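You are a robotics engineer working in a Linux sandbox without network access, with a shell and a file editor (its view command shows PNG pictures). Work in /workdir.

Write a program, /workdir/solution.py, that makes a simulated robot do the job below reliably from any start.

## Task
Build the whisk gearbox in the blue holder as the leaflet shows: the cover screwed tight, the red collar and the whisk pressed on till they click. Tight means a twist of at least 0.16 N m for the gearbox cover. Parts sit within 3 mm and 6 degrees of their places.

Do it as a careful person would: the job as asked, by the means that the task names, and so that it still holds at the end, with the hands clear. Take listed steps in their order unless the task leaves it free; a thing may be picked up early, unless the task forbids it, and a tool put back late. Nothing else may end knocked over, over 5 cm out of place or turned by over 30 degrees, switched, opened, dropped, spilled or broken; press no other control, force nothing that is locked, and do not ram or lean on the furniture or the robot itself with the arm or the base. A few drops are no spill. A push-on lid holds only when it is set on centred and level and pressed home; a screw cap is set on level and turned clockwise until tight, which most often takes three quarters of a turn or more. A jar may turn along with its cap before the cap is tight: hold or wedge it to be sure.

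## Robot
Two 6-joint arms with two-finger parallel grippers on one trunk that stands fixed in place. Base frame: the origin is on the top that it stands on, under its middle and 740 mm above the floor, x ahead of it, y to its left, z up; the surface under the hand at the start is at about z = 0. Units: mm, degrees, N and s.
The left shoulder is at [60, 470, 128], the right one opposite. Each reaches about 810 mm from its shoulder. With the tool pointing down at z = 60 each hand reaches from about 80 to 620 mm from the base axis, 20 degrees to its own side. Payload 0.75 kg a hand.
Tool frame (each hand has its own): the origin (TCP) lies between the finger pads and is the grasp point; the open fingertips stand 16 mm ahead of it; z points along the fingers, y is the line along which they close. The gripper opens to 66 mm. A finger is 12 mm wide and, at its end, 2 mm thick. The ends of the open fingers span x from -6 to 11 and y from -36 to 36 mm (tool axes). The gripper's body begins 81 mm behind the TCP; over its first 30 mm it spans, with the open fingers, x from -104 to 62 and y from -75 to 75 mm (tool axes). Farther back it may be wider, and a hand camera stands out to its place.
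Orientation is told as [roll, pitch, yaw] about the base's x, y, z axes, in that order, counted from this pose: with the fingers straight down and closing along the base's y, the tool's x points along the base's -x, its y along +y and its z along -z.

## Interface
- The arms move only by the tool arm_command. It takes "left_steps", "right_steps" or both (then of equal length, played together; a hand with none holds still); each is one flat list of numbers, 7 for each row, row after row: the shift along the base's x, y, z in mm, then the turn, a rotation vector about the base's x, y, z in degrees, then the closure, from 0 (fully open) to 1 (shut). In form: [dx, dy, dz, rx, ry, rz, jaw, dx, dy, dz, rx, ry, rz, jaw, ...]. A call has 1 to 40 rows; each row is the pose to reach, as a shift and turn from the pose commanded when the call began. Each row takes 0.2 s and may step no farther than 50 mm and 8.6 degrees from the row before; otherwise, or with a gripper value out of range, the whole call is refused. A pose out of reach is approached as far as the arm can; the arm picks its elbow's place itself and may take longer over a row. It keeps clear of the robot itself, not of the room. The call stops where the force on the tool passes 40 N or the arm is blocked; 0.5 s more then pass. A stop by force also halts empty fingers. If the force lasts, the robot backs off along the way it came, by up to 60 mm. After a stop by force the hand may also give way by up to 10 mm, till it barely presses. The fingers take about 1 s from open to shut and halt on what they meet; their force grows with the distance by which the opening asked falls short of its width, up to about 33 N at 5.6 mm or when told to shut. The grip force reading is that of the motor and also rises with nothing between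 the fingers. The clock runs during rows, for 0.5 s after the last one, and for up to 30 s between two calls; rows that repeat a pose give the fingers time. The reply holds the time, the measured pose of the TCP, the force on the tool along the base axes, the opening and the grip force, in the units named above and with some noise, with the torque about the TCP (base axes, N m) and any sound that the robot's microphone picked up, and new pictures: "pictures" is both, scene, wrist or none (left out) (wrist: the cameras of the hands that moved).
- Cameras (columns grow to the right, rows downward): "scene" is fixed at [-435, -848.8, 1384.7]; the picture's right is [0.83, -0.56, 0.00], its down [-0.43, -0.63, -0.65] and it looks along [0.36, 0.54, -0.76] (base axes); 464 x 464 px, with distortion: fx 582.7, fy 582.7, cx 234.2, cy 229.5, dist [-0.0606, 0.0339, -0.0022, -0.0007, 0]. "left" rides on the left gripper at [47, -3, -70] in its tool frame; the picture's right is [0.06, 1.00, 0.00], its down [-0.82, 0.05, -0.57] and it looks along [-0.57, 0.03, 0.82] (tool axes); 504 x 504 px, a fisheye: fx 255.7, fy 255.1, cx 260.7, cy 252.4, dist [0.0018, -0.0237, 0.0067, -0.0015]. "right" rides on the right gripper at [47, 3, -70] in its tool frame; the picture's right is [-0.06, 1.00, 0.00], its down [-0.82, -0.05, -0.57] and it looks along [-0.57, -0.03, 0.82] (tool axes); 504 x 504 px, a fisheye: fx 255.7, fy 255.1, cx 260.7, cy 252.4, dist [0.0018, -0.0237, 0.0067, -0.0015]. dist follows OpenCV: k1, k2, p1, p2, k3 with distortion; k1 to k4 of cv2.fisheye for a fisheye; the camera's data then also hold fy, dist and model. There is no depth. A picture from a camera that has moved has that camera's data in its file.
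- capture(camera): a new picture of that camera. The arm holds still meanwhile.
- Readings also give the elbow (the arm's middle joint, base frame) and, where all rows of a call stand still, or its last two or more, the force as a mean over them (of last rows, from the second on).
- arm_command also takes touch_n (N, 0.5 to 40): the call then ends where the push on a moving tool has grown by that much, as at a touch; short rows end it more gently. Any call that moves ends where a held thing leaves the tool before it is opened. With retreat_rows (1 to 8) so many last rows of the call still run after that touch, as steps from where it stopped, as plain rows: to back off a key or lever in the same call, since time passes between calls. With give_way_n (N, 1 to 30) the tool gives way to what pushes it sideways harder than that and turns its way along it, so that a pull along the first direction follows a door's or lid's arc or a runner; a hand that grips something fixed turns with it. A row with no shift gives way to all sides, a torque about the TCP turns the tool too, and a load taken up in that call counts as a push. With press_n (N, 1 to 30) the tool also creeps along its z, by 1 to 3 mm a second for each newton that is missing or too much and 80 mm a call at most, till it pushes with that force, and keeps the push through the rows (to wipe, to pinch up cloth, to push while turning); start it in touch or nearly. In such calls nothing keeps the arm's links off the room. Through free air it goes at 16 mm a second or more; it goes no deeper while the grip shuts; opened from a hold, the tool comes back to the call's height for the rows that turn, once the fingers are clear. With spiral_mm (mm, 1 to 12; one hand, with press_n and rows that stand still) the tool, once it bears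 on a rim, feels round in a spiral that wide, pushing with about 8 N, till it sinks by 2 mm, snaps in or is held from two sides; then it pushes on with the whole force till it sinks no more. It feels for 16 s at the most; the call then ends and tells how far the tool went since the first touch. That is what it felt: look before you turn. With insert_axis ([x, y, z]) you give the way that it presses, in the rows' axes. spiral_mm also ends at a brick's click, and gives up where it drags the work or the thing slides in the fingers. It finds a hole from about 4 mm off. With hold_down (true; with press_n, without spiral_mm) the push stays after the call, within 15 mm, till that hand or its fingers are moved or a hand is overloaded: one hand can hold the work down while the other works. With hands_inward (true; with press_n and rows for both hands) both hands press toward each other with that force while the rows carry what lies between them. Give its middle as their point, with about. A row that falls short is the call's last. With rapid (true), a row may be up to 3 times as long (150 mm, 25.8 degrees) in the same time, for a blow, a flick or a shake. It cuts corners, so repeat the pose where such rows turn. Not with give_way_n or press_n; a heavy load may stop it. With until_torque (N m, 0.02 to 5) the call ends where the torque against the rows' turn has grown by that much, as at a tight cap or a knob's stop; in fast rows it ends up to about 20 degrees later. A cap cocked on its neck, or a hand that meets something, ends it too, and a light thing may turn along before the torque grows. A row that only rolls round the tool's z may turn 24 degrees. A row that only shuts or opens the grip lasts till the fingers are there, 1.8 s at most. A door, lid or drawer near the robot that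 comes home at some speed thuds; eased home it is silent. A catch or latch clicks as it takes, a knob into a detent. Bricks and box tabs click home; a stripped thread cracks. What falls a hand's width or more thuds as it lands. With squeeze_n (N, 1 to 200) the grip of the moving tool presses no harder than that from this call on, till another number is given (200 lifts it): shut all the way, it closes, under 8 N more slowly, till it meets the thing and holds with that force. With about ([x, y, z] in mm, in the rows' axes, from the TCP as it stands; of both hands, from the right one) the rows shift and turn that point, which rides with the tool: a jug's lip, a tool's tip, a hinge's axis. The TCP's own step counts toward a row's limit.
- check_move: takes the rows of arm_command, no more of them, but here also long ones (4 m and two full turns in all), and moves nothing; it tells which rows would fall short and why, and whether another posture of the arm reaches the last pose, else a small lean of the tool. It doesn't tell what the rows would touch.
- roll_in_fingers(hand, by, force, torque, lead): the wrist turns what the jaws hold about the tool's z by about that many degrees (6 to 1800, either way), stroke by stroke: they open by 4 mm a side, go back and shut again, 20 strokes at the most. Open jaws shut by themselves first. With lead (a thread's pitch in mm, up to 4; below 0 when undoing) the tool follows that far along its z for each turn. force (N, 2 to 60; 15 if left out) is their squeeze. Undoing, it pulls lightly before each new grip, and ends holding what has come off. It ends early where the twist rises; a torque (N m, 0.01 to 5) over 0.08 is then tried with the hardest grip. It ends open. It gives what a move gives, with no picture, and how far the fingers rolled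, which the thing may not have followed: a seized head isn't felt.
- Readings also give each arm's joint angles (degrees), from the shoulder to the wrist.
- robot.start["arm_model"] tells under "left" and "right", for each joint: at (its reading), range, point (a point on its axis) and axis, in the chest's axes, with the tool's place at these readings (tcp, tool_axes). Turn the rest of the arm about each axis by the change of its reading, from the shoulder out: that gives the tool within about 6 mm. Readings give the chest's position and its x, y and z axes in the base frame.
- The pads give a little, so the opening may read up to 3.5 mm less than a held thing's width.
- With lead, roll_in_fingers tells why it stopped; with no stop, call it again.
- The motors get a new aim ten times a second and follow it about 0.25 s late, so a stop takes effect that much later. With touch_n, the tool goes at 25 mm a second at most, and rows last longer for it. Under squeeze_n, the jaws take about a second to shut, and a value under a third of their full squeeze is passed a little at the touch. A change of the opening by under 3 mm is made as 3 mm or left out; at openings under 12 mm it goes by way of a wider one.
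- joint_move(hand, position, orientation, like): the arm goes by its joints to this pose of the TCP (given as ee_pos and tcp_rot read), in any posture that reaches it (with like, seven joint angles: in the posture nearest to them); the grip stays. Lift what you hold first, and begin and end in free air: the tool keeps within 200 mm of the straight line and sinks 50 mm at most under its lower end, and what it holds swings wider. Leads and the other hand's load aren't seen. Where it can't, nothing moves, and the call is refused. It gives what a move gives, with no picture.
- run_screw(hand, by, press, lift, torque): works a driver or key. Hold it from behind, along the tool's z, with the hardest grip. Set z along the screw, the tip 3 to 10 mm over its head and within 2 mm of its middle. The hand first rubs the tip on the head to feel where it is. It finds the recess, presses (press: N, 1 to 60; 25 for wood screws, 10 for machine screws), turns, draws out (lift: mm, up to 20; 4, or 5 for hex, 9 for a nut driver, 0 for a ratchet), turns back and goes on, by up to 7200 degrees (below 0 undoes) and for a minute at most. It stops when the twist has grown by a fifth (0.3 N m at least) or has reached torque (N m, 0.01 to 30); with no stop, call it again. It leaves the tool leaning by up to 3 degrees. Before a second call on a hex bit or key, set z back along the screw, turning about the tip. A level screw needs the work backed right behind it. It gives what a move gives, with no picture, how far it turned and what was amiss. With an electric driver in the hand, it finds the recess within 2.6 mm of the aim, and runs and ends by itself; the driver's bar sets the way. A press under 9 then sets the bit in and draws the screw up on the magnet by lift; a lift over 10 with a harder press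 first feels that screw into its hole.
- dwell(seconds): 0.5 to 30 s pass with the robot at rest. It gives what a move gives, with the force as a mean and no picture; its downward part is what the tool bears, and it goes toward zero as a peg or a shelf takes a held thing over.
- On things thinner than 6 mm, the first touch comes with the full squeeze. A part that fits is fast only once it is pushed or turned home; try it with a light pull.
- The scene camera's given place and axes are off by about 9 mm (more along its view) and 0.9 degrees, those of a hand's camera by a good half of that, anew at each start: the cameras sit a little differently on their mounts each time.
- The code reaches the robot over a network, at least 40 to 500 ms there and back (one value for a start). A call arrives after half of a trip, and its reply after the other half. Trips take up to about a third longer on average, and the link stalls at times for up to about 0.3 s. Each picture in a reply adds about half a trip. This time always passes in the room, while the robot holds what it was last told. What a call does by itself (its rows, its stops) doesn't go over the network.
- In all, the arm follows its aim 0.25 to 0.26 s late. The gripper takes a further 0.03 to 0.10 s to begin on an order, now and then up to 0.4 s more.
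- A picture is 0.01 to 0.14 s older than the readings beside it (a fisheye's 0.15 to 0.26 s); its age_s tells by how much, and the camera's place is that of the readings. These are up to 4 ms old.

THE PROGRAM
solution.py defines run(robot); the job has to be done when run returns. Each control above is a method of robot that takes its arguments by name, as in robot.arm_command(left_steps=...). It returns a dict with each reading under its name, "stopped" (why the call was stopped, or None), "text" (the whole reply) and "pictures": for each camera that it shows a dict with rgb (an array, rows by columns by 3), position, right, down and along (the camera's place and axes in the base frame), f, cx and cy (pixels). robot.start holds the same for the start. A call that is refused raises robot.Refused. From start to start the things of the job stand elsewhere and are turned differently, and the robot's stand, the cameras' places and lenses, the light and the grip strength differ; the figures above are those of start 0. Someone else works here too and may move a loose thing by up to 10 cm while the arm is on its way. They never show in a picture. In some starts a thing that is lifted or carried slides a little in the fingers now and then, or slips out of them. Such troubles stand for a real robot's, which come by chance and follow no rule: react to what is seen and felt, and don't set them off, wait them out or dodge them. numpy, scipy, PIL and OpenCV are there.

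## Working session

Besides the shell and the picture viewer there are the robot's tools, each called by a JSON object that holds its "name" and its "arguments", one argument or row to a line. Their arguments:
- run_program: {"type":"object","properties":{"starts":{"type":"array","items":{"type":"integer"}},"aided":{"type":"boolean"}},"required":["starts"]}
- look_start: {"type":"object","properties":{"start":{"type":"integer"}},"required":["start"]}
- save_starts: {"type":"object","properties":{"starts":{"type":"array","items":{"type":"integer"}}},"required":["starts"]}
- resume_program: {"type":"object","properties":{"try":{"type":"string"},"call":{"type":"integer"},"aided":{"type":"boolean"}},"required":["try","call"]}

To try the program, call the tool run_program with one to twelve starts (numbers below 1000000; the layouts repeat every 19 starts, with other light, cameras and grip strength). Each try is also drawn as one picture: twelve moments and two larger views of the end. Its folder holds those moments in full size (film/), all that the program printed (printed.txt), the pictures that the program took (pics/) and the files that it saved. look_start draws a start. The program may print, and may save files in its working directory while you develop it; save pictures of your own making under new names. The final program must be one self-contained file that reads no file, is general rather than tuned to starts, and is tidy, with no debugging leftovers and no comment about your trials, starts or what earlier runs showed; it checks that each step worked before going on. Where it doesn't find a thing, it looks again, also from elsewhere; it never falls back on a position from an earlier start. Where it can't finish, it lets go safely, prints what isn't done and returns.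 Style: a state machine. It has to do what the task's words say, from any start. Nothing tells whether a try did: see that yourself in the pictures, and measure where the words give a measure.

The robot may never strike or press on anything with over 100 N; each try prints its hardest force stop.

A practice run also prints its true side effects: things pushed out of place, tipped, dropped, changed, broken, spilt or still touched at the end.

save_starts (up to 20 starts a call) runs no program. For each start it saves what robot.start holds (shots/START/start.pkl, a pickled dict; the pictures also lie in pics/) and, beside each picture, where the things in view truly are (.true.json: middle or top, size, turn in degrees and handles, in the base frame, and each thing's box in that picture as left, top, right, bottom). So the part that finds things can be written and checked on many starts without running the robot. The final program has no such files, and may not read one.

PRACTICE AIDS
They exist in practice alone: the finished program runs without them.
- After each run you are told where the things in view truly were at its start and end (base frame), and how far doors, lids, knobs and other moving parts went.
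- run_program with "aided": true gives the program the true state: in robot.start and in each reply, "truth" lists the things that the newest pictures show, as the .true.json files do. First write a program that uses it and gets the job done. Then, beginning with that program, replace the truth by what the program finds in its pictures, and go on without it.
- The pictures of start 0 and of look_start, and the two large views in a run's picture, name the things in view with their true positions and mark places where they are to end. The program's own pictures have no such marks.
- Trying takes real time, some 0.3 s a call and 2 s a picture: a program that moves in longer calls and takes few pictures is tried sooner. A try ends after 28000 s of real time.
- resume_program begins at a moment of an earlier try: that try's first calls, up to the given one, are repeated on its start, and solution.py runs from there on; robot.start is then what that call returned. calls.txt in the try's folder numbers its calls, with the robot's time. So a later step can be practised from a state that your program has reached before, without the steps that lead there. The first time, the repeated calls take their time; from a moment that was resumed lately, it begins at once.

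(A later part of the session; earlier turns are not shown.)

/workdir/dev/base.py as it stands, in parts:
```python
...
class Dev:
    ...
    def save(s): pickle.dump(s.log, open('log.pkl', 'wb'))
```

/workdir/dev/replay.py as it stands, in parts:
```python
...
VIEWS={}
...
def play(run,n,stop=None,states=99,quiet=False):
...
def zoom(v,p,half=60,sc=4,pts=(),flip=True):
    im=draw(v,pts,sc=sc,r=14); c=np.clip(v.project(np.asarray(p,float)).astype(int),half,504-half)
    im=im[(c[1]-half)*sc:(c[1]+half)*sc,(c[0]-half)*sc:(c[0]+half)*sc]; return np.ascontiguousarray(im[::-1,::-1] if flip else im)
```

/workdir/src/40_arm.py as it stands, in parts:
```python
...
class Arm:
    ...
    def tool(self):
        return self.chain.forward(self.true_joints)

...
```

```bash
cd /workdir; cat src/60_bench.py; cat dev/trace.py dev/hook.py dev/replay.py dev/y1.py dev/build.sh dev/load.py dev/ed.py
```

```text
class Thing:
    """A part and where it is."""

    def __init__(self, part, pose):
        self.part, self.pose = part, pose


class Built:
    """A part in the holder; local is its pose in the holder's frame."""

    def __init__(self, part, holder, local):
        self.part, self.holder, self.local = part, holder, local

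    @property
    def pose(self):
        return self.holder.pose @ self.local


def is_upright(pose):
    return pose.R[2, 2] > 0.9


class Bench:
    """What is known of the things on the bench."""

    def __init__(self):
        self.belief = Belief()
        self.holder = Holder(self.belief)
        self.block = Box(self.belief, 'whisk block', (22, 70), 18, 18, RED + BRIGHT,
                         [('bare', 44, 92), (None, 30, 80), ('pale', 17, 63)])
        self.boxes = [self.block] + [
            Box(self.belief, name, (110, 116), 17, 4, colour, [('bare', 140, 146), (None, 120, 126), (kind, 104, 110)])
            for name, kind, colour in (('blue tray', 'blue', BLUE), ('white tray', 'pale', RED + BRIGHT))]
        self.robot = [Obstacle(Pose([-10, 0, 0]), 600, radius=55)]
        self.robot += [Obstacle(Pose([60, side * 470, 0]), top, radius=radius) for side in (1, -1)
                       for radius, top in ((105, 30), (85, 190))]
        self.leaflet = []
        self.loose, self.built, self.refuted = [], [], []

    def learn(self, view, afresh, load):
        """Calibrates the view's arm by the fixtures that show in it; afresh, they are sought all over it."""
        fixtures, sighted = [self.holder] + self.boxes, {}
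        if afresh:
            above = Map([view], 18, 3.0)
            for fixture in fixtures:
                pose, score = above.match(fixture.looks, np.arange(-44, 45, 4))
                if score > 0.84:
                    sighted[fixture] = pose
        hints = {fixture: view.project(pose(fixture.rim.points)) for fixture, pose in sighted.items()}
        for box in self.boxes:
            self.belief.loosen(box.slot, [0.2, 0.2, 0.05])
        near = [fixture for fixture, pose in sighted.items() if length(pose.p - fixture.pose.p) < 70]
        view.eye.learn(view, [fixture for fixture in fixtures if fixture.known], {key: hints[key] for key in near}, load)
        for fixture, pose in sighted.items():
            if fixture not in view.matched and (fixture in self.boxes or not fixture.known):
                before, known, matched = self.belief.saved(), fixture.known, view.matched
                fixture.put(pose)
                view.eye.learn(view, [fixture], {fixture: hints[fixture]}, load)
                if view.matched.get(fixture, (0, 0))[1] < 25:
                    self.belief.restore(before)
                    fixture.known = known
                view.matched.update(matched)

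    def heights(self, points):
        """The height of what lies under these points, loose things left out."""
        heights = np.zeros(np.shape(points)[:-1])
        for fixture in self.boxes + [self.holder]:
            if fixture is self.holder:
                heights[(np.abs(fixture.pose.inverse()(points)[..., :2]) < fixture.PLATE).all(-1)] = fixture.PLATE_TOP
            heights[fixture.covers(points)] = fixture.top
            heights[fixture.covers(points, -6)] = fixture.floor
        return heights

    def obstacles(self, *but):
        """Everything known to stand on the bench, but for these things and fixtures."""
        obstacles = self.robot + self.leaflet
        for fixture in [self.holder] + self.boxes:
            obstacles += fixture.obstacles() if fixture.known and fixture not in but else []
        for thing in self.loose + self.built:
            obstacles += thing.part.shape.obstacles(thing.pose) if thing not in but else []
            if thing.part is DECK and thing in self.built:
                obstacles += [Obstacle(Pose(pin), BLACK_PLANET.meet, radius=2) for pin in thing.pose(Holder.PINS)]
        return obstacles

    def find_leaflet(self, views):
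        """The leaflet is what leans back behind a long straight foot."""
        above = Map(views, 0, 3.0)
        above.seen *= above.points[..., 0] > self.holder.pose.p[0] + 60
        pose, score = above.match([('bare', 8, 205, -14), ('taken', 25, 205, 28)], np.arange(-30, 31, 2), 0.3)
        self.leaflet = [Obstacle(pose + 100 * pose.R[:, 0], 270, (105, 225), lean=0.6)] if score > 0.6 else []

    def sightings(self, part, views):
        """Poses in which a part of this kind shows in the views, each with how well it shows."""
        shape, found = part.shape, []
        poses = shape.candidates(views, self.heights, self.obstacles(self.block) if part is WHISK else self.obstacles())
        if part is WHISK and self.block.known:
            poses += [Pose(self.block.pose([0, y, 7])) for y in (-42.5, 42.5)]
        for pose in poses:
            hull = shape.hull(pose)
            showing = [view for view in views if view.is_clear(view.project(hull)).mean() > 0.7]
            blur = {view: length(pose.p - view.pose.p) ** 2 / view.pose.p[2] for view in showing}
            showing = [view for view in sorted(showing, key=blur.get)[:3] if blur[view] < 1.7 * min(blur.values())]
            if part is not WHISK:
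                fits = [shape.locate(view, pose, (5, 5), 0.1)[0] for view in showing]
            else:
                fits = [pose if is_upright(pose) else shape.climb(showing[:2], pose, self.heights, 4)] * len(showing)
            scores = sorted(shape.presence(view, fit) for view, fit in zip(showing, fits))[-2:]
            if scores and not any(old.part is part and length(old.pose.p - fits[0].p) < 8 for old in self.refuted):
                like_screw = part is WHITE_PLANET and length(self.holder.pose(Holder.SCREWS) - fits[0].p).min() < 7
                found.append((np.mean(scores) * (0.4 if like_screw else 1), Thing(part, fits[0])))
        return found

    def find(self, wanted, views):
        """Seeks the wanted parts in the views, in place of those of their kinds that were known."""
        self.loose, wanted = [thing for thing in self.loose if thing.part not in wanted], list(wanted)
        for kinds in ([part for part in PARTS if part is not WHISK], [WHISK]):
            found = [pair for part in kinds if part in wanted for pair in self.sightings(part, views)]
            self.last_found = found
            for score, thing in sorted(found, key=lambda pair: -pair[0]):
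                apart = thing.part is WHISK or all(
                    length((thing.pose.p - other.pose.p)[:2]) > thing.part.shape.radius + other.part.shape.radius - 4
                    for other in self.loose if other.part is not WHISK)
                if score > 0.3 and thing.part in wanted and apart:
                    wanted.remove(thing.part)
                    thing.score = score
                    self.loose.append(thing)

    def measure_built(self, thing, view, span):
        """Measures where a built part sits, and tells how well it shows there."""
        later = self.built[self.built.index(thing) + 1:]
        shape, view = thing.part.shape.filled(), view.without(*(other.part.shape.hull(other.pose) for other in later))
        pose = shape.locate(view, thing.pose, (span, span), 0.1)[0]
        if thing.part is DECK:
            pose = spun(pose, pin_heading(view, pose, 4 * span))
        thing.local = self.holder.pose.inverse() @ pose
        return shape.presence(view, pose)

    def add_built(self, part, pose):
        self.built.append(Built(part, self.holder, self.holder.pose.inverse() @ pose))
        aside = length(self.built[-1].local.p[:2])
        self.holder.built += [(aside + radius, part.seat + top) for radius, top in getattr(part.shape, 'drums', [])]
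import time, types
def _key(o): return '%.2f_%.1f_%.1f' % (o['clock'], o['left_ee_pos'][0], o['right_ee_pos'][0])
class _P(pickle.Pickler):
    def persistent_id(s, o):
        if isinstance(o, Logged): return ('robot',)
        if isinstance(o, Part): return ('part', PARTS.index(o))
        if isinstance(o, type) and globals().get(o.__name__) is o: return ('class', o.__name__)
        if isinstance(o, types.MethodType) and isinstance(o.__self__, Build): return ('method', o.__name__)
class _U(pickle.Unpickler):
    def persistent_load(s, k):
        return s.robot if k[0] == 'robot' else PARTS[k[1]] if k[0] == 'part' else globals()[k[1]] if k[0] == 'class' else k[1]
def load_state(path, robot):
    u = _U(open(path, 'rb')); u.robot = robot; return u.load()
def said(a): return ' | '.join(l for l in a.reply['text'].split('\n') if not l.startswith(('left_', 'right_', 'chest', 'left joints', 'right joints', 'clock', 'truth')))[:300]
def truth_of(robot, name, near):
    c = [t for t in robot.truth if t['name'] == name]
    if not c: return None
    return min(c, key=lambda t: length(np.array(t['centre'][:2]) - near[:2]))
def tell(b, robot, name):
    a = b.arm; s = f'{robot.n:4d} t{robot.last["clock"]:6.1f} {name:10s}'
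    if a is None or len(b.bench.built) >= len(STEPS) and name != 'release': return note(s)
    part = b.bench.built[-1].part if name in ('release', 'screw') and b.bench.built else b.part
    s += f' {part.name[:12]:12s} {a.side[0]} op{a.opening:5.1f} F{a.reading("force")}'
    if name in ('approach', 'grasp') and b.thing is not None:
        s += f' at{b.thing.pose.p} lean{np.degrees(np.arccos(-a.tool.R[2, 2])):.0f}'
        if name == 'grasp' and b.held is not None: s += f' held{b.held.p}'
    if name in ('carry', 'aim', 'land', 'lift_again', 'press'):
        s += f' miss{b.miss()} held{b.held.p} tilt{np.degrees(np.arccos((a.tool @ b.held).R[2, 2])):.1f}'
    if name == 'release' and b.bench.built: s += f' local{b.bench.built[-1].local.p}'
    s += ' ' + ' '.join(f'{k}{getattr(b, k):.2f}' for k in ('fit', 'presence') if hasattr(b, k))
    for k in ('fit', 'presence'): b.__dict__.pop(k, None)
    t = truth_of(robot, part.name, a.tool.p) if robot.truth else None
    if t: s += f' TRUE{t["centre"]} z{t["foot_top_z"]} tilt{t["tilt"]} yaw{t["yaw"]}'
    note(s, said(a) if name in ('land', 'press', 'screw') else '')
def run(robot):
    robot = Logged(robot); os.makedirs('/tmp/states', exist_ok=True)
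    if robot.start['clock'] > 0:
        name, b = load_state(f'/tmp/states/{_key(robot.start)}.pkl', robot); state = getattr(b, name)
    else:
        b = Build(robot); state = b.survey
    b = globals().get('on_start', lambda b: b)(b)
    while state:
        name = state.__name__
        for path in (f'/tmp/states/{_key(robot.last)}.pkl', f'state_{robot.n}.pkl'):
            if robot.n and not os.path.exists(path):
                with open(path, 'wb') as f: _P(f).dump((name, b))
        t0 = time.process_time()
        try:
            state = state(); tell(b, robot, name)
        except Trouble as trouble:
            note(robot.n, 'TROUBLE in', name, trouble)
            try: state = b.recover(trouble)
            except Exception: note(traceback.format_exc()); return
        except Exception: note(traceback.format_exc()); return
        if time.process_time() - t0 > 8: note('     cpu', round(time.process_time() - t0))
        if globals().get('stop_at', lambda b, s: False)(b, state): return note('stopped as planned', robot.n)
_follow = Arm.follow
def _traced_follow(self, poses, **k):
    _follow(self, poses, **k); self.last_error = poses[-1].gap(self.tool)
    with open('moves.txt', 'a') as f: print(self.robot.n, self.side[0], len(poses), 'goal', poses[-1].p, 'err', self.last_error, 'F', self.reading('force'), 'op', self.opening, file=f)
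Arm.follow = _traced_follow

# ================= development hooks
import sys, os, pickle, glob, json, traceback
np.set_printoptions(precision=1, suppress=True, linewidth=200)
OUT = open('out.txt', 'w', buffering=1)
def note(*a): print(*a, file=OUT)
class Logged:
    def __init__(s, robot):
        s.r = robot; s.start = robot.start; s.Refused = robot.Refused; s.n = 0; s.f = open('log.pkl', 'wb'); s.truth = {}; s.last = robot.start
        s.dump(('start', {}, robot.start))
    def dump(s, x): pickle.dump(x, s.f); s.f.flush()
    def __getattr__(s, name):
        fn = getattr(s.r, name)
        def call(**k):
            try: o = fn(**k)
            except s.Refused as e:
                s.n += 1; s.dump((name, k, {'refused': str(e)})); note('REFUSED', name, e); raise
            s.n += 1; s.dump((name, k, o))
            if 'clock' in o and 'left_ee_pos' in o: s.last = o
            if o.get('truth'): s.truth = o['truth']
            return o
        return call
def start_number(): return int(os.path.basename(os.getcwd()).split('start')[1].split('_')[0])
def layout_truth():
    T = {}
    for f in sorted(glob.glob(f'/workdir/shots/{start_number() % 19}/pics/*.true.json')):
        for t in json.load(open(f))['things']:
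            if all(length(np.array(t['centre']) - u['centre']) > 5 for u in T.get(t['name'], [])): T.setdefault(t['name'], []).append(t)
    return T
from load import *
import load, io, contextlib
G=load.__dict__
class Done(BaseException): pass
class Fake:
    class Refused(Exception): pass
    def __init__(s,L,i=0,stop=None): s.L=L; s.start=L[0][2]; s.n=i; s.stop=stop or len(L)-1; s.truth={}; s.last=L[i][2]
    def __getattr__(s,name):
        if name.startswith('__'): raise AttributeError(name)
        def call(**k):
            s.n+=1
            if s.n>s.stop: raise Done()
            n,_,o=s.L[s.n]
            if n!=name: print('diverged at',s.n,n,name); raise Done()
            if 'refused' in o: raise s.Refused(o['refused'])
            if o.get('truth'): s.truth=o['truth']
            if 'left_ee_pos' in o: s.last=o
            return o
        return call
os.makedirs('/tmp/rp',exist_ok=True); _c=os.getcwd(); os.chdir('/tmp/rp')
for _f in ('hook','trace'): exec(compile(open(f'/workdir/dev/{_f}.py').read(),_f,'exec'),G)
os.chdir(_c); G['note']=print; np.set_printoptions(precision=1)
VIEWS={}
_look=Arm.look
def _spy(self,*a,**k):
    v=_look(self,*a,**k); VIEWS[self.robot.n]=v; return v
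Arm.look=_spy
def restore(run,n,stop=None):
    "the Build at call n of the run, on a fake robot; and its next state"
    R=Fake(readlog(run),n,stop); name,b=G['load_state'](f'/workdir/runs/{run}/state_{n}.pkl',R); return b,getattr(b,name)
def play(run,n,stop=None,states=99,quiet=False):
    b,state=restore(run,n,stop)
    try:
        for _ in range(states):
            name=state.__name__; state=state()
            if not quiet: G['tell'](b,b.robot,name)
            if not state: break
    except Done: pass
    except Trouble as t: print('trouble',t)
    return b
def zoom(v,p,half=60,sc=4,pts=(),flip=True):
    im=draw(v,pts,sc=sc,r=14); c=np.clip(v.project(np.asarray(p,float)).astype(int),half,504-half)
    im=im[(c[1]-half)*sc:(c[1]+half)*sc,(c[0]-half)*sc:(c[0]+half)*sc]; return np.ascontiguousarray(im[::-1,::-1] if flip else im)
def screw(self):
    arm, cover = self.arm, self.bench.built[-1]
    note('cover', cover.pose.p, 'base', truth_of(self.robot, 'gear base', cover.pose.p))
    hand = Pose(cover.pose.p + 62 * Z, tool_axes(heading(-arm.tool.R[:, 0])))
    arm.asked_opening = 34
    arm.move(hand + 20 * Z, 5, look=True); arm.look()
    arm.settle(hand, (1, 1, 1.5))
    for k in range(3):
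        arm.read(self.robot.roll_in_fingers(hand=arm.side, by=360, force=20, torque=0.25, lead=2)); arm.aims = arm.joints
        note('roll', self.robot.n, arm.tool.p - cover.pose.p, arm.opening, arm.reading('wrist_torque'), said(arm))
        arm.asked_opening = arm.opening; arm.stand(look=True); note(truth_of(self.robot, 'gearbox cover', cover.pose.p), truth_of(self.robot, 'gear base', cover.pose.p))
    arm.asked_opening = 40
    arm.move(arm.tool + 35 * Z, 5, look=True); arm.look()
    return self.approach
Build.screw = screw
#!/bin/bash
# build.sh [extra dev files...] : src/*.py + hooks + extras -> solution.py
cd /workdir; python - "$@" <<'PY'
import sys,glob
parts=[open(f).read().strip('\n') for f in sorted(glob.glob('src/*.py'))]
if len(sys.argv)>1: parts+=[open('dev/'+f+'.py').read().strip('\n') for f in ['hook']+sys.argv[1:]]
open('solution.py','w').write('\n\n\n'.join(parts)+'\n')
PY
python -m py_compile solution.py && wc -l solution.py
import glob,sys,pickle,os,json
sys.path.insert(0,'/workdir/dev')
for _f in sorted(glob.glob('/workdir/src/*.py')): exec(compile(open(_f).read(),_f,'exec'),globals())
from sheet import sheet
np.set_printoptions(precision=2,suppress=True,linewidth=200)
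def u8(a): return np.clip(a,0,255).astype(np.uint8)
def draw(v,P,col=(255,255,0),sc=1,im=None,r=12):
    im=cv2.resize(u8(v.rgb),None,fx=sc,fy=sc,interpolation=cv2.INTER_CUBIC) if im is None else im
    if len(P):
        for u in v.project(np.asarray(P,float)): cv2.circle(im,tuple(int(k) for k in np.round(((u+.5)*sc-.5)*16)),r,col,-1,cv2.LINE_AA,4)
    return im
def rect(v,c,u,w,half,res,step=5,gamma=1):
    "rectified picture of the plane through c with axes u (right), w (up)"
    g=np.arange(-half,half,res); B,A=np.meshgrid(-g,g,indexing='ij')
    uv=v.project(np.array(c,float)+A[...,None]*u+B[...,None]*w).astype(np.float32)
    im=cv2.remap(u8(v.rgb),uv[...,0],uv[...,1],cv2.INTER_CUBIC); im=(255*(im/255.)**gamma).astype(np.uint8)
    if step:
        for x in np.arange(-(half//step)*step,half-res,step):
            k=int(round((x+half)/res)); col=(0,255,255) if x else (255,0,0); im[k,::6]=col; im[::6,k]=col
    return im
def readlog(run):
    f=open(f'/workdir/runs/{run}/log.pkl','rb'); L=[]
    while True:
        try: L.append(pickle.load(f))
        except EOFError: return L
def told(s,h): return Pose(s[h+'_ee_pos'],tool_axes(*s[h+'_tcp_rot'][::-1]))
def joints_of(C,s,h): 
    q=np.array(s[h+'_joint angles'])[Chain.JOINTS]; e=C.solve(told(s,h),q); return q if e is None else e
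def torques(C,s,h,q):
    p,P,A=C.links(q); return np.cross(A,(p.p-P)/1000)@np.array(s[h+'_force'])+A@np.array(s[h+'_wrist_torque'])
def sub(p,*pairs):
    p='/workdir/'+p; s=open(p).read()
    for a,b in pairs:
        assert s.count(a)==1,(p,s.count(a),a); s=s.replace(a,b)
    open(p,'w').write(s)
```

```bash
cd /workdir; for s in 5 0; do echo == $s; cut -c1-260 runs/020_start$s/out.txt | tail -32; done
```

```text
== 5
 116 t 281.0 release    pin deck     r op 60.5 F[ 1.   1.6 -3.6] local[-0.2  0.5 36.1] presence0.98 TRUE[249.0, 10.0, 49.0] z[36.0, 62.0] tilt0 yaw-91.0 
 120 t 291.2 approach   black planet l op 31.5 F[0.5 0.3 2.9] at[198.6 182.8   4. ] lean12 presence0.82 TRUE[199.0, 182.0, 9.0] z[4.0, 13.0] tilt0 yaw-72.0 
 124 t 297.4 grasp      black planet l op 11.5 F[ 1.4 -1.5  6.4] at[198.6 182.9   4. ] lean12 held[ 2.8  0.7 19.7] fit0.38 presence0.69 TRUE[198.0, 182.0, 9.0] z[4.0, 13.0] tilt2 yaw-75.0 
 126 t 302.8 carry      black planet l op 11.5 F[ 0.9 -2.7  3.1] miss[ 0.7  0.4 15.1] held[ 2.8  0.7 19.7] tilt0.8  TRUE[264.0, 11.0, 79.0] z[75.0, 84.0] tilt2 yaw0.0 
 129 t 306.9 aim        black planet l op 11.5 F[ 4.9 -8.5  0.4] miss[0.2 0.1 3.4] held[ 4.3  3.4 20.1] tilt0.1 fit0.69 TRUE[263.0, 6.0, 67.0] z[62.0, 72.0] tilt2 yaw-6.0 
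 130 t 309.3 land       black planet l op 11.9 F[ 3.2 -2.6 16.7] miss[ 3.8 -2.5 -0.4] held[ 4.3  3.4 20.1] tilt1.3  TRUE[266.0, 3.0, 65.0] z[58.0, 72.0] tilt22 yaw-6.0 
 131 t 311.2 lift_again black planet l op 11.9 F[ 1.1 -2.5 -4.6] miss[ 2.1 -1.1 14.1] held[ 4.3  3.4 20.1] tilt0.4  TRUE[264.0, 5.0, 80.0] z[72.0, 87.0] tilt24 yaw-5.0 
 134 t 315.2 aim        black planet l op 11.9 F[ 1.9 -3.8  1.4] miss[-0.4  0.6  3. ] held[ 2.7 -0.2 19.9] tilt0.2 fit0.62 TRUE[261.0, 10.0, 69.0] z[62.0, 76.0] tilt24 yaw-2.0 
 135 t 317.6 land       black planet l op 11.9 F[ 5.6 -4.8 14.2] miss[ 2.2 -0.5 -3.6] held[ 2.7 -0.2 19.9] tilt0.8  TRUE[263.0, 9.0, 63.0] z[56.0, 69.0] tilt23 yaw-2.0 
 136 t 319.9 lift_again black planet l op 11.5 F[ 0.3 -1.4 -5.5] miss[-0.5 -0.7 14. ] held[ 2.7 -0.2 19.9] tilt0.1  TRUE[261.0, 9.0, 80.0] z[73.0, 87.0] tilt23 yaw-3.0 
 142 t 327.8 aim        black planet l op 11.5 F[ 1.2 -4.3 16.2] miss[-1.6 -2.4  7.3] held[ 2.1 -0.2 20. ] tilt0.5 fit0.46 TRUE[258.0, 10.0, 74.0] z[68.0, 81.0] tilt16 yaw3.0 
 143 t 330.6 land       black planet l op 11.9 F[-4.9  3.5 23.2] miss[-1.3 -2.7 -0.5] held[ 2.1 -0.2 20. ] tilt1.0  TRUE[259.0, 10.0, 70.0] z[65.0, 75.0] tilt1 yaw3.0 
 144 t 332.6 lift_again black planet l op 11.9 F[-0.9  1.7 -4. ] miss[5.2 6.1 7.4] held[ 2.1 -0.2 20. ] tilt1.0  TRUE[265.0, 18.0, 77.0] z[73.0, 82.0] tilt2 yaw4.0 
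 145 t 334.3 aim        black planet l op 11.9 F[-4.4  9.9  1.9] miss[ 6.5  4.2 -2. ] held[ 2.4 -0.  20. ] tilt0.8 fit1.00 TRUE[268.0, 15.0, 68.0] z[64.0, 73.0] tilt2 yaw1.0 
 147 t 339.2 land       black planet l op 11.9 F[ 2.8  1.4 14.4] miss[ 9.1  0.9 -8.2] held[ 2.4 -0.  20. ] tilt0.7  TRUE[271.0, 12.0, 64.0] z[58.0, 70.0] tilt13 yaw1.0 
 150 t 344.0 release    black planet l op 21.7 F[ 0.5 -1.4 -4.4] local[10.6 -0.3 52. ] presence0.26 TRUE[271.0, 10.0, 60.0] z[53.0, 67.0] tilt26 yaw2.0 
 152 t 351.6 approach   black planet l op 30.8 F[ 0.7 -0.6  4.5] at[178.4 244.9   4. ] lean12 presence0.54 TRUE[178.0, 244.0, 9.0] z[4.0, 13.0] tilt0 yaw-72.0 
 155 t 357.0 grasp      black planet l op 12.2 F[ 1.3 -0.9  7.4] at[178.6 244.9   4. ] lean12 held[ 4.6 -0.1 18.9] fit1.00 presence0.54 TRUE[177.0, 243.0, 9.0] z[4.0, 13.0] tilt0 yaw-71.0 
 157 t 361.8 carry      black planet l op 12.2 F[-0.2 -0.4  1.8] miss[-1.3  0.8 13.5] held[ 4.6 -0.1 18.9] tilt0.4  TRUE[243.0, 23.0, 82.0] z[77.0, 86.0] tilt0 yaw-45.0 
 163 t 368.8 aim        black planet l op 12.2 F[-3.   6.3 11.4] miss[ 0.3 -0.5  5.8] held[ 4.6 -0.  19. ] tilt0.3 fit1.00 TRUE[246.0, 24.0, 73.0] z[68.0, 78.0] tilt2 yaw-75.0 
 164 t 371.4 land       black planet l op 11.9 F[-3.5  8.  29.3] miss[ 2.1 -2.2  5.5] held[ 4.6 -0.  19. ] tilt1.8  TRUE[248.0, 23.0, 73.0] z[68.0, 78.0] tilt5 yaw-70.0 
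 165 t 373.1 lift_again black planet l op 11.9 F[-3.3  6.9 -1.2] miss[-0.2  2.1  7. ] held[ 4.6 -0.  19. ] tilt0.8  TRUE[246.0, 27.0, 75.0] z[69.0, 80.0] tilt8 yaw-69.0 
 166 t 374.7 aim        black planet l op 11.9 F[ 3.1 -8.   2.9] miss[0.  0.3 4.5] held[ 4.1  0.  19.3] tilt0.3 fit1.00 TRUE[246.0, 28.0, 72.0] z[67.0, 78.0] tilt7 yaw-73.0 
 167 t 377.4 land       black planet l op 11.9 F[-3.2  9.  27.5] miss[ 1.6 -0.9  3.8] held[ 4.1  0.  19.3] tilt1.2  TRUE[248.0, 27.0, 72.0] z[67.0, 77.0] tilt6 yaw-71.0 
 168 t 379.1 lift_again black planet l op 11.9 F[ 1.1  0.7 -4.4] miss[-0.9  0.7 10.7] held[ 4.1  0.  19.3] tilt0.3  TRUE[245.0, 28.0, 78.0] z[73.0, 84.0] tilt7 yaw-72.0 
 170 t 382.1 aim        black planet l op 11.9 F[1.1 0.2 3.9] miss[0.3 0.9 0.4] held[ 3.9  0.1 19.4] tilt0.1 fit1.00 TRUE[247.0, 31.0, 68.0] z[63.0, 74.0] tilt7 yaw-76.0 
 171 t 384.2 land       black planet l op 11.9 F[-1.5  5.7 17.6] miss[ 0.8 -0.5 -1.2] held[ 3.9  0.1 19.4] tilt0.4  TRUE[247.0, 30.0, 67.0] z[62.0, 72.0] tilt7 yaw-76.0 
 172 t 386.1 lift_again black planet l op 11.9 F[ 0.  -1.3 -4.4] miss[-1.2  0.2 13.8] held[ 3.9  0.1 19.4] tilt0.3  TRUE[245.0, 30.0, 82.0] z[76.0, 87.0] tilt7 yaw-76.0 
 174 t 389.3 aim        black planet l op 11.9 F[ 1.8 -3.8  3.3] miss[ 0.6 -0.1  4.9] held[ 3.8  0.  19.6] tilt0.2 fit1.00 TRUE[247.0, 35.0, 73.0] z[68.0, 78.0] tilt7 yaw-81.0 
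 176 t 393.2 land       black planet l op 11.9 F[-3.7  9.9  2. ] miss[ -0.1   0.8 -14.6] held[ 3.8  0.  19.6] tilt0.3  TRUE[247.0, 35.0, 54.0] z[48.0, 59.0] tilt7 yaw-81.0 
 179 t 398.7 release    black planet l op 21.7 F[-0.1 -0.9 -5.4] local[-4.9 20.9 52. ] presence0.10 TRUE[250.0, 46.0, 25.0] z[20.0, 29.0] tilt0 yaw-90.0 
179 TROUBLE in approach no arm can get there
== 0
  91 t 233.1 grasp      yellow bell  r op 43.9 F[1.  1.1 6.2] at[ 127.5 -210.3    4.2] lean12 held[ 3.  -0.1 21. ] fit1.00 presence0.91 TRUE[124.0, -207.0, 17.0] z[4.0, 30.0] tilt0 yaw-64.0 
  93 t 238.6 carry      yellow bell  r op 43.9 F[1.6 4.7 3.8] miss[ 0.2 -1.2 11.5] held[ 3.  -0.1 21. ] tilt0.7  TRUE[250.0, 9.0, 71.0] z[58.0, 85.0] tilt1 yaw-50.0 
  95 t 241.5 aim        yellow bell  r op 43.9 F[ 7.9 17.4  0.3] miss[0.3 0.  2.3] held[ 3.3  0.  20.6] tilt0.2 fit1.00 TRUE[250.0, 10.0, 61.0] z[47.0, 74.0] tilt1 yaw-50.0 
  97 t 245.7 land       yellow bell  r op 43.9 F[ -4.8 -11.7   6.9] miss[-0.3  0.8 -9.5] held[ 3.3  0.  20.6] tilt0.5  TRUE[250.0, 11.0, 49.0] z[36.0, 62.0] tilt0 yaw-50.0 
 100 t 250.8 release    yellow bell  r op 53.8 F[ -7.4 -15.   -1.8] local[-0.   0.6 36.2] presence0.97 TRUE[250.0, 11.0, 49.0] z[36.0, 62.0] tilt0 yaw-50.0 
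 102 t 259.8 approach   pin deck     r op 66.0 F[0.2 0.7 4.2] at[ 171.1 -300.6    4.1] lean0 presence0.77 TRUE[168.0, -297.0, 17.0] z[4.0, 30.0] tilt0 yaw-64.0 
 105 t 265.9 grasp      pin deck     r op 50.5 F[0.4 0.4 4.8] at[ 170.6 -300.4    4.2] lean0 held[ 3.8 -0.1 22.7] fit0.70 presence0.90 TRUE[168.0, -297.0, 17.0] z[4.0, 30.0] tilt0 yaw-64.0 
 107 t 271.8 carry      pin deck     r op 50.5 F[0.9 0.9 2.5] miss[-0.2 -0.6 13. ] held[ 3.8 -0.1 22.7] tilt0.7  TRUE[249.0, 9.0, 80.0] z[66.0, 93.0] tilt1 yaw-89.0 
 110 t 276.0 aim        pin deck     r op 50.5 F[-2.1 -4.9  1.4] miss[ 0.8 -1.2 -1.3] held[ 4.1 -0.3 22.1] tilt0.5 fit0.59 TRUE[250.0, 9.0, 64.0] z[50.0, 77.0] tilt1 yaw-91.0 
 112 t 279.9 land       pin deck     r op 50.5 F[ 1.2  1.5 10.2] miss[  0.2   0.3 -15.9] held[ 4.1 -0.3 22.1] tilt0.1  TRUE[249.0, 10.0, 49.0] z[36.0, 62.0] tilt0 yaw-90.0 
 115 t 284.9 release    pin deck     r op 60.7 F[ 1.3  2.8 -3.9] local[ 0.1  0.4 36.1] presence0.92 TRUE[249.0, 10.0, 49.0] z[36.0, 62.0] tilt0 yaw-90.0 
 119 t 294.9 approach   black planet l op 31.4 F[1.5 0.2 3. ] at[311.9 173.7   4. ] lean12 presence0.66 TRUE[302.0, 182.0, 9.0] z[4.0, 13.0] tilt0 yaw-83.0 
 122 t 300.3 grasp      black planet l op 11.6 F[-2.1  1.7  2.3] at[312.3 173.6   4. ] lean12 held[ 3.  -0.1 17.9] fit1.00 presence0.60 TRUE[302.0, 182.0, 9.0] z[4.0, 13.0] tilt0 yaw-89.0 
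 124 t 304.7 carry      black planet l op 11.6 F[ 1.5 -1.2  3.3] miss[-0.5 -0.5 15.4] held[ 3.  -0.1 17.9] tilt0.4  TRUE[262.0, 10.0, 82.0] z[78.0, 87.0] tilt0 yaw-90.0 
 126 t 308.3 aim        black planet l op 11.6 F[  6.3 -14.3  -0.5] miss[-0.2  0.   3.2] held[ 2.  -1.  17.7] tilt0.3 fit0.21 TRUE[260.0, 11.0, 70.0] z[65.0, 74.0] tilt0 yaw-89.0 
 127 t 310.7 land       black planet l op 11.6 F[ 1.3 -1.9 17.2] miss[ 0.5 -0.9 -0.2] held[ 2.  -1.  17.7] tilt0.7  TRUE[261.0, 10.0, 67.0] z[62.0, 71.0] tilt1 yaw-89.0 
 128 t 312.7 lift_again black planet l op 11.6 F[ 0.1 -0.9 -4.2] miss[ 0.6  0.8 13.9] held[ 2.  -1.  17.7] tilt0.2  TRUE[261.0, 12.0, 81.0] z[77.0, 86.0] tilt1 yaw-90.0 
 131 t 316.6 aim        black planet l op 11.6 F[-5.4 11.1 -0.8] miss[0.7 0.5 0.4] held[ 3.5 -3.8 18. ] tilt0.2 fit0.83 TRUE[262.0, 14.0, 67.0] z[63.0, 72.0] tilt1 yaw-89.0 
 132 t 318.9 land       black planet l op 11.6 F[ 2.5 -1.6 17.8] miss[ 0.8 -1.2 -0.4] held[ 3.5 -3.8 18. ] tilt0.8  TRUE[262.0, 12.0, 67.0] z[62.0, 71.0] tilt2 yaw-89.0 
 133 t 320.8 lift_again black planet l op 11.6 F[ 1.5 -1.7 -4.5] miss[ 0.6  0.1 14.3] held[ 3.5 -3.8 18. ] tilt0.1  TRUE[262.0, 14.0, 82.0] z[77.0, 86.0] tilt1 yaw-89.0 
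 135 t 323.8 aim        black planet l op 11.6 F[  7.9 -14.5  -1.2] miss[-0.1 -0.5  4.1] held[ 3.8 -4.  18. ] tilt0.1 fit0.67 TRUE[263.0, 12.0, 71.0] z[66.0, 76.0] tilt1 yaw-91.0 
 136 t 326.6 land       black planet l op 11.6 F[ 2.2 -2.  18.4] miss[ 0.1 -1.4 -0.4] held[ 3.8 -4.  18. ] tilt0.8  TRUE[263.0, 12.0, 67.0] z[62.0, 71.0] tilt2 yaw-91.0 
 137 t 328.5 lift_again black planet l op 11.6 F[-2.3  3.4 -3.5] miss[-0.5  0.7 11. ] held[ 3.8 -4.  18. ] tilt0.4  TRUE[263.0, 14.0, 78.0] z[74.0, 83.0] tilt1 yaw-92.0 
 139 t 331.5 aim        black planet l op 11.6 F[  6.4 -12.9  -0.6] miss[0.3 0.2 1.1] held[ 3.8 -4.1 18.1] tilt0.1 fit0.50 TRUE[264.0, 13.0, 68.0] z[64.0, 73.0] tilt1 yaw-92.0 
 140 t 333.7 land       black planet l op 11.6 F[ 2.2 -1.  15.3] miss[ 0.5 -0.8 -0.3] held[ 3.8 -4.1 18.1] tilt0.7  TRUE[264.0, 12.0, 67.0] z[62.0, 71.0] tilt2 yaw-92.0 
 141 t 335.7 lift_again black planet l op 11.6 F[ 1.1 -1.7 -4.5] miss[ 0.3  0.5 16. ] held[ 3.8 -4.1 18.1] tilt0.1  TRUE[264.0, 13.0, 83.0] z[78.0, 88.0] tilt1 yaw-92.0 
 144 t 339.8 aim        black planet l op 11.6 F[-6.2  9.8  0.8] miss[0.2 0.2 2.9] held[ 5.  -3.5 18.3] tilt0.2 fit0.64 TRUE[265.0, 13.0, 70.0] z[65.0, 75.0] tilt1 yaw-90.0 
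 145 t 342.2 land       black planet l op 11.6 F[ 2.5 -3.4 17.5] miss[ 0.9 -0.7 -0.8] held[ 5.  -3.5 18.3] tilt0.8  TRUE[265.0, 12.0, 67.0] z[62.0, 71.0] tilt2 yaw-90.0 
 146 t 344.2 lift_again black planet l op 11.6 F[-0.7 -1.3 -4. ] miss[ 0.9  0.9 15.6] held[ 5.  -3.5 18.3] tilt0.1  TRUE[266.0, 14.0, 83.0] z[78.0, 88.0] tilt2 yaw-90.0 
 148 t 347.3 aim        black planet l op 11.6 F[  7.4 -12.1   0.3] miss[-0.8 -0.2  2.6] held[ 1.9  0.1 17.8] tilt0.3 fit0.42 TRUE[261.0, 8.0, 70.0] z[66.0, 75.0] tilt2 yaw-93.0 
 149 t 349.8 land       black planet l op 11.6 F[ 3.5 -2.5 16.3] miss[ 0.3 -0.7 -1. ] held[ 1.9  0.1 17.8] tilt0.6  TRUE[262.0, 7.0, 67.0] z[62.0, 71.0] tilt1 yaw-93.0 
149 TROUBLE in lift_again the part does not go on
```

```bash
cd /workdir; cat > /tmp/a.py <<'E'
import sys; sys.path.insert(0,'/workdir/dev')
from replay import *
ims=[]
for run,n0,n1 in (('020_start0',119,131),('020_start5',120,134)):
    VIEWS.clear()
    b=play(run,n0,n1,quiet=True)
    for n,v in VIEWS.items():
        im=zoom(v,v.tool([4,0,12]),half=55,sc=4)
        im=(255*(im/255.)**0.7).astype(np.uint8)
        cv2.putText(im,f'{run} {n}',(5,15),0,0.5,(255,255,0),1); ims.append(im)
print(len(ims))
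ims=ims[1:9]+ims[-9:-1]
rows=[np.hstack(ims[k:k+4]) for k in range(0,16,4)]
from PIL import Image; Image.fromarray(np.vstack(rows)).save('v/a.png')
E
python /tmp/a.py
```

```text
14
```

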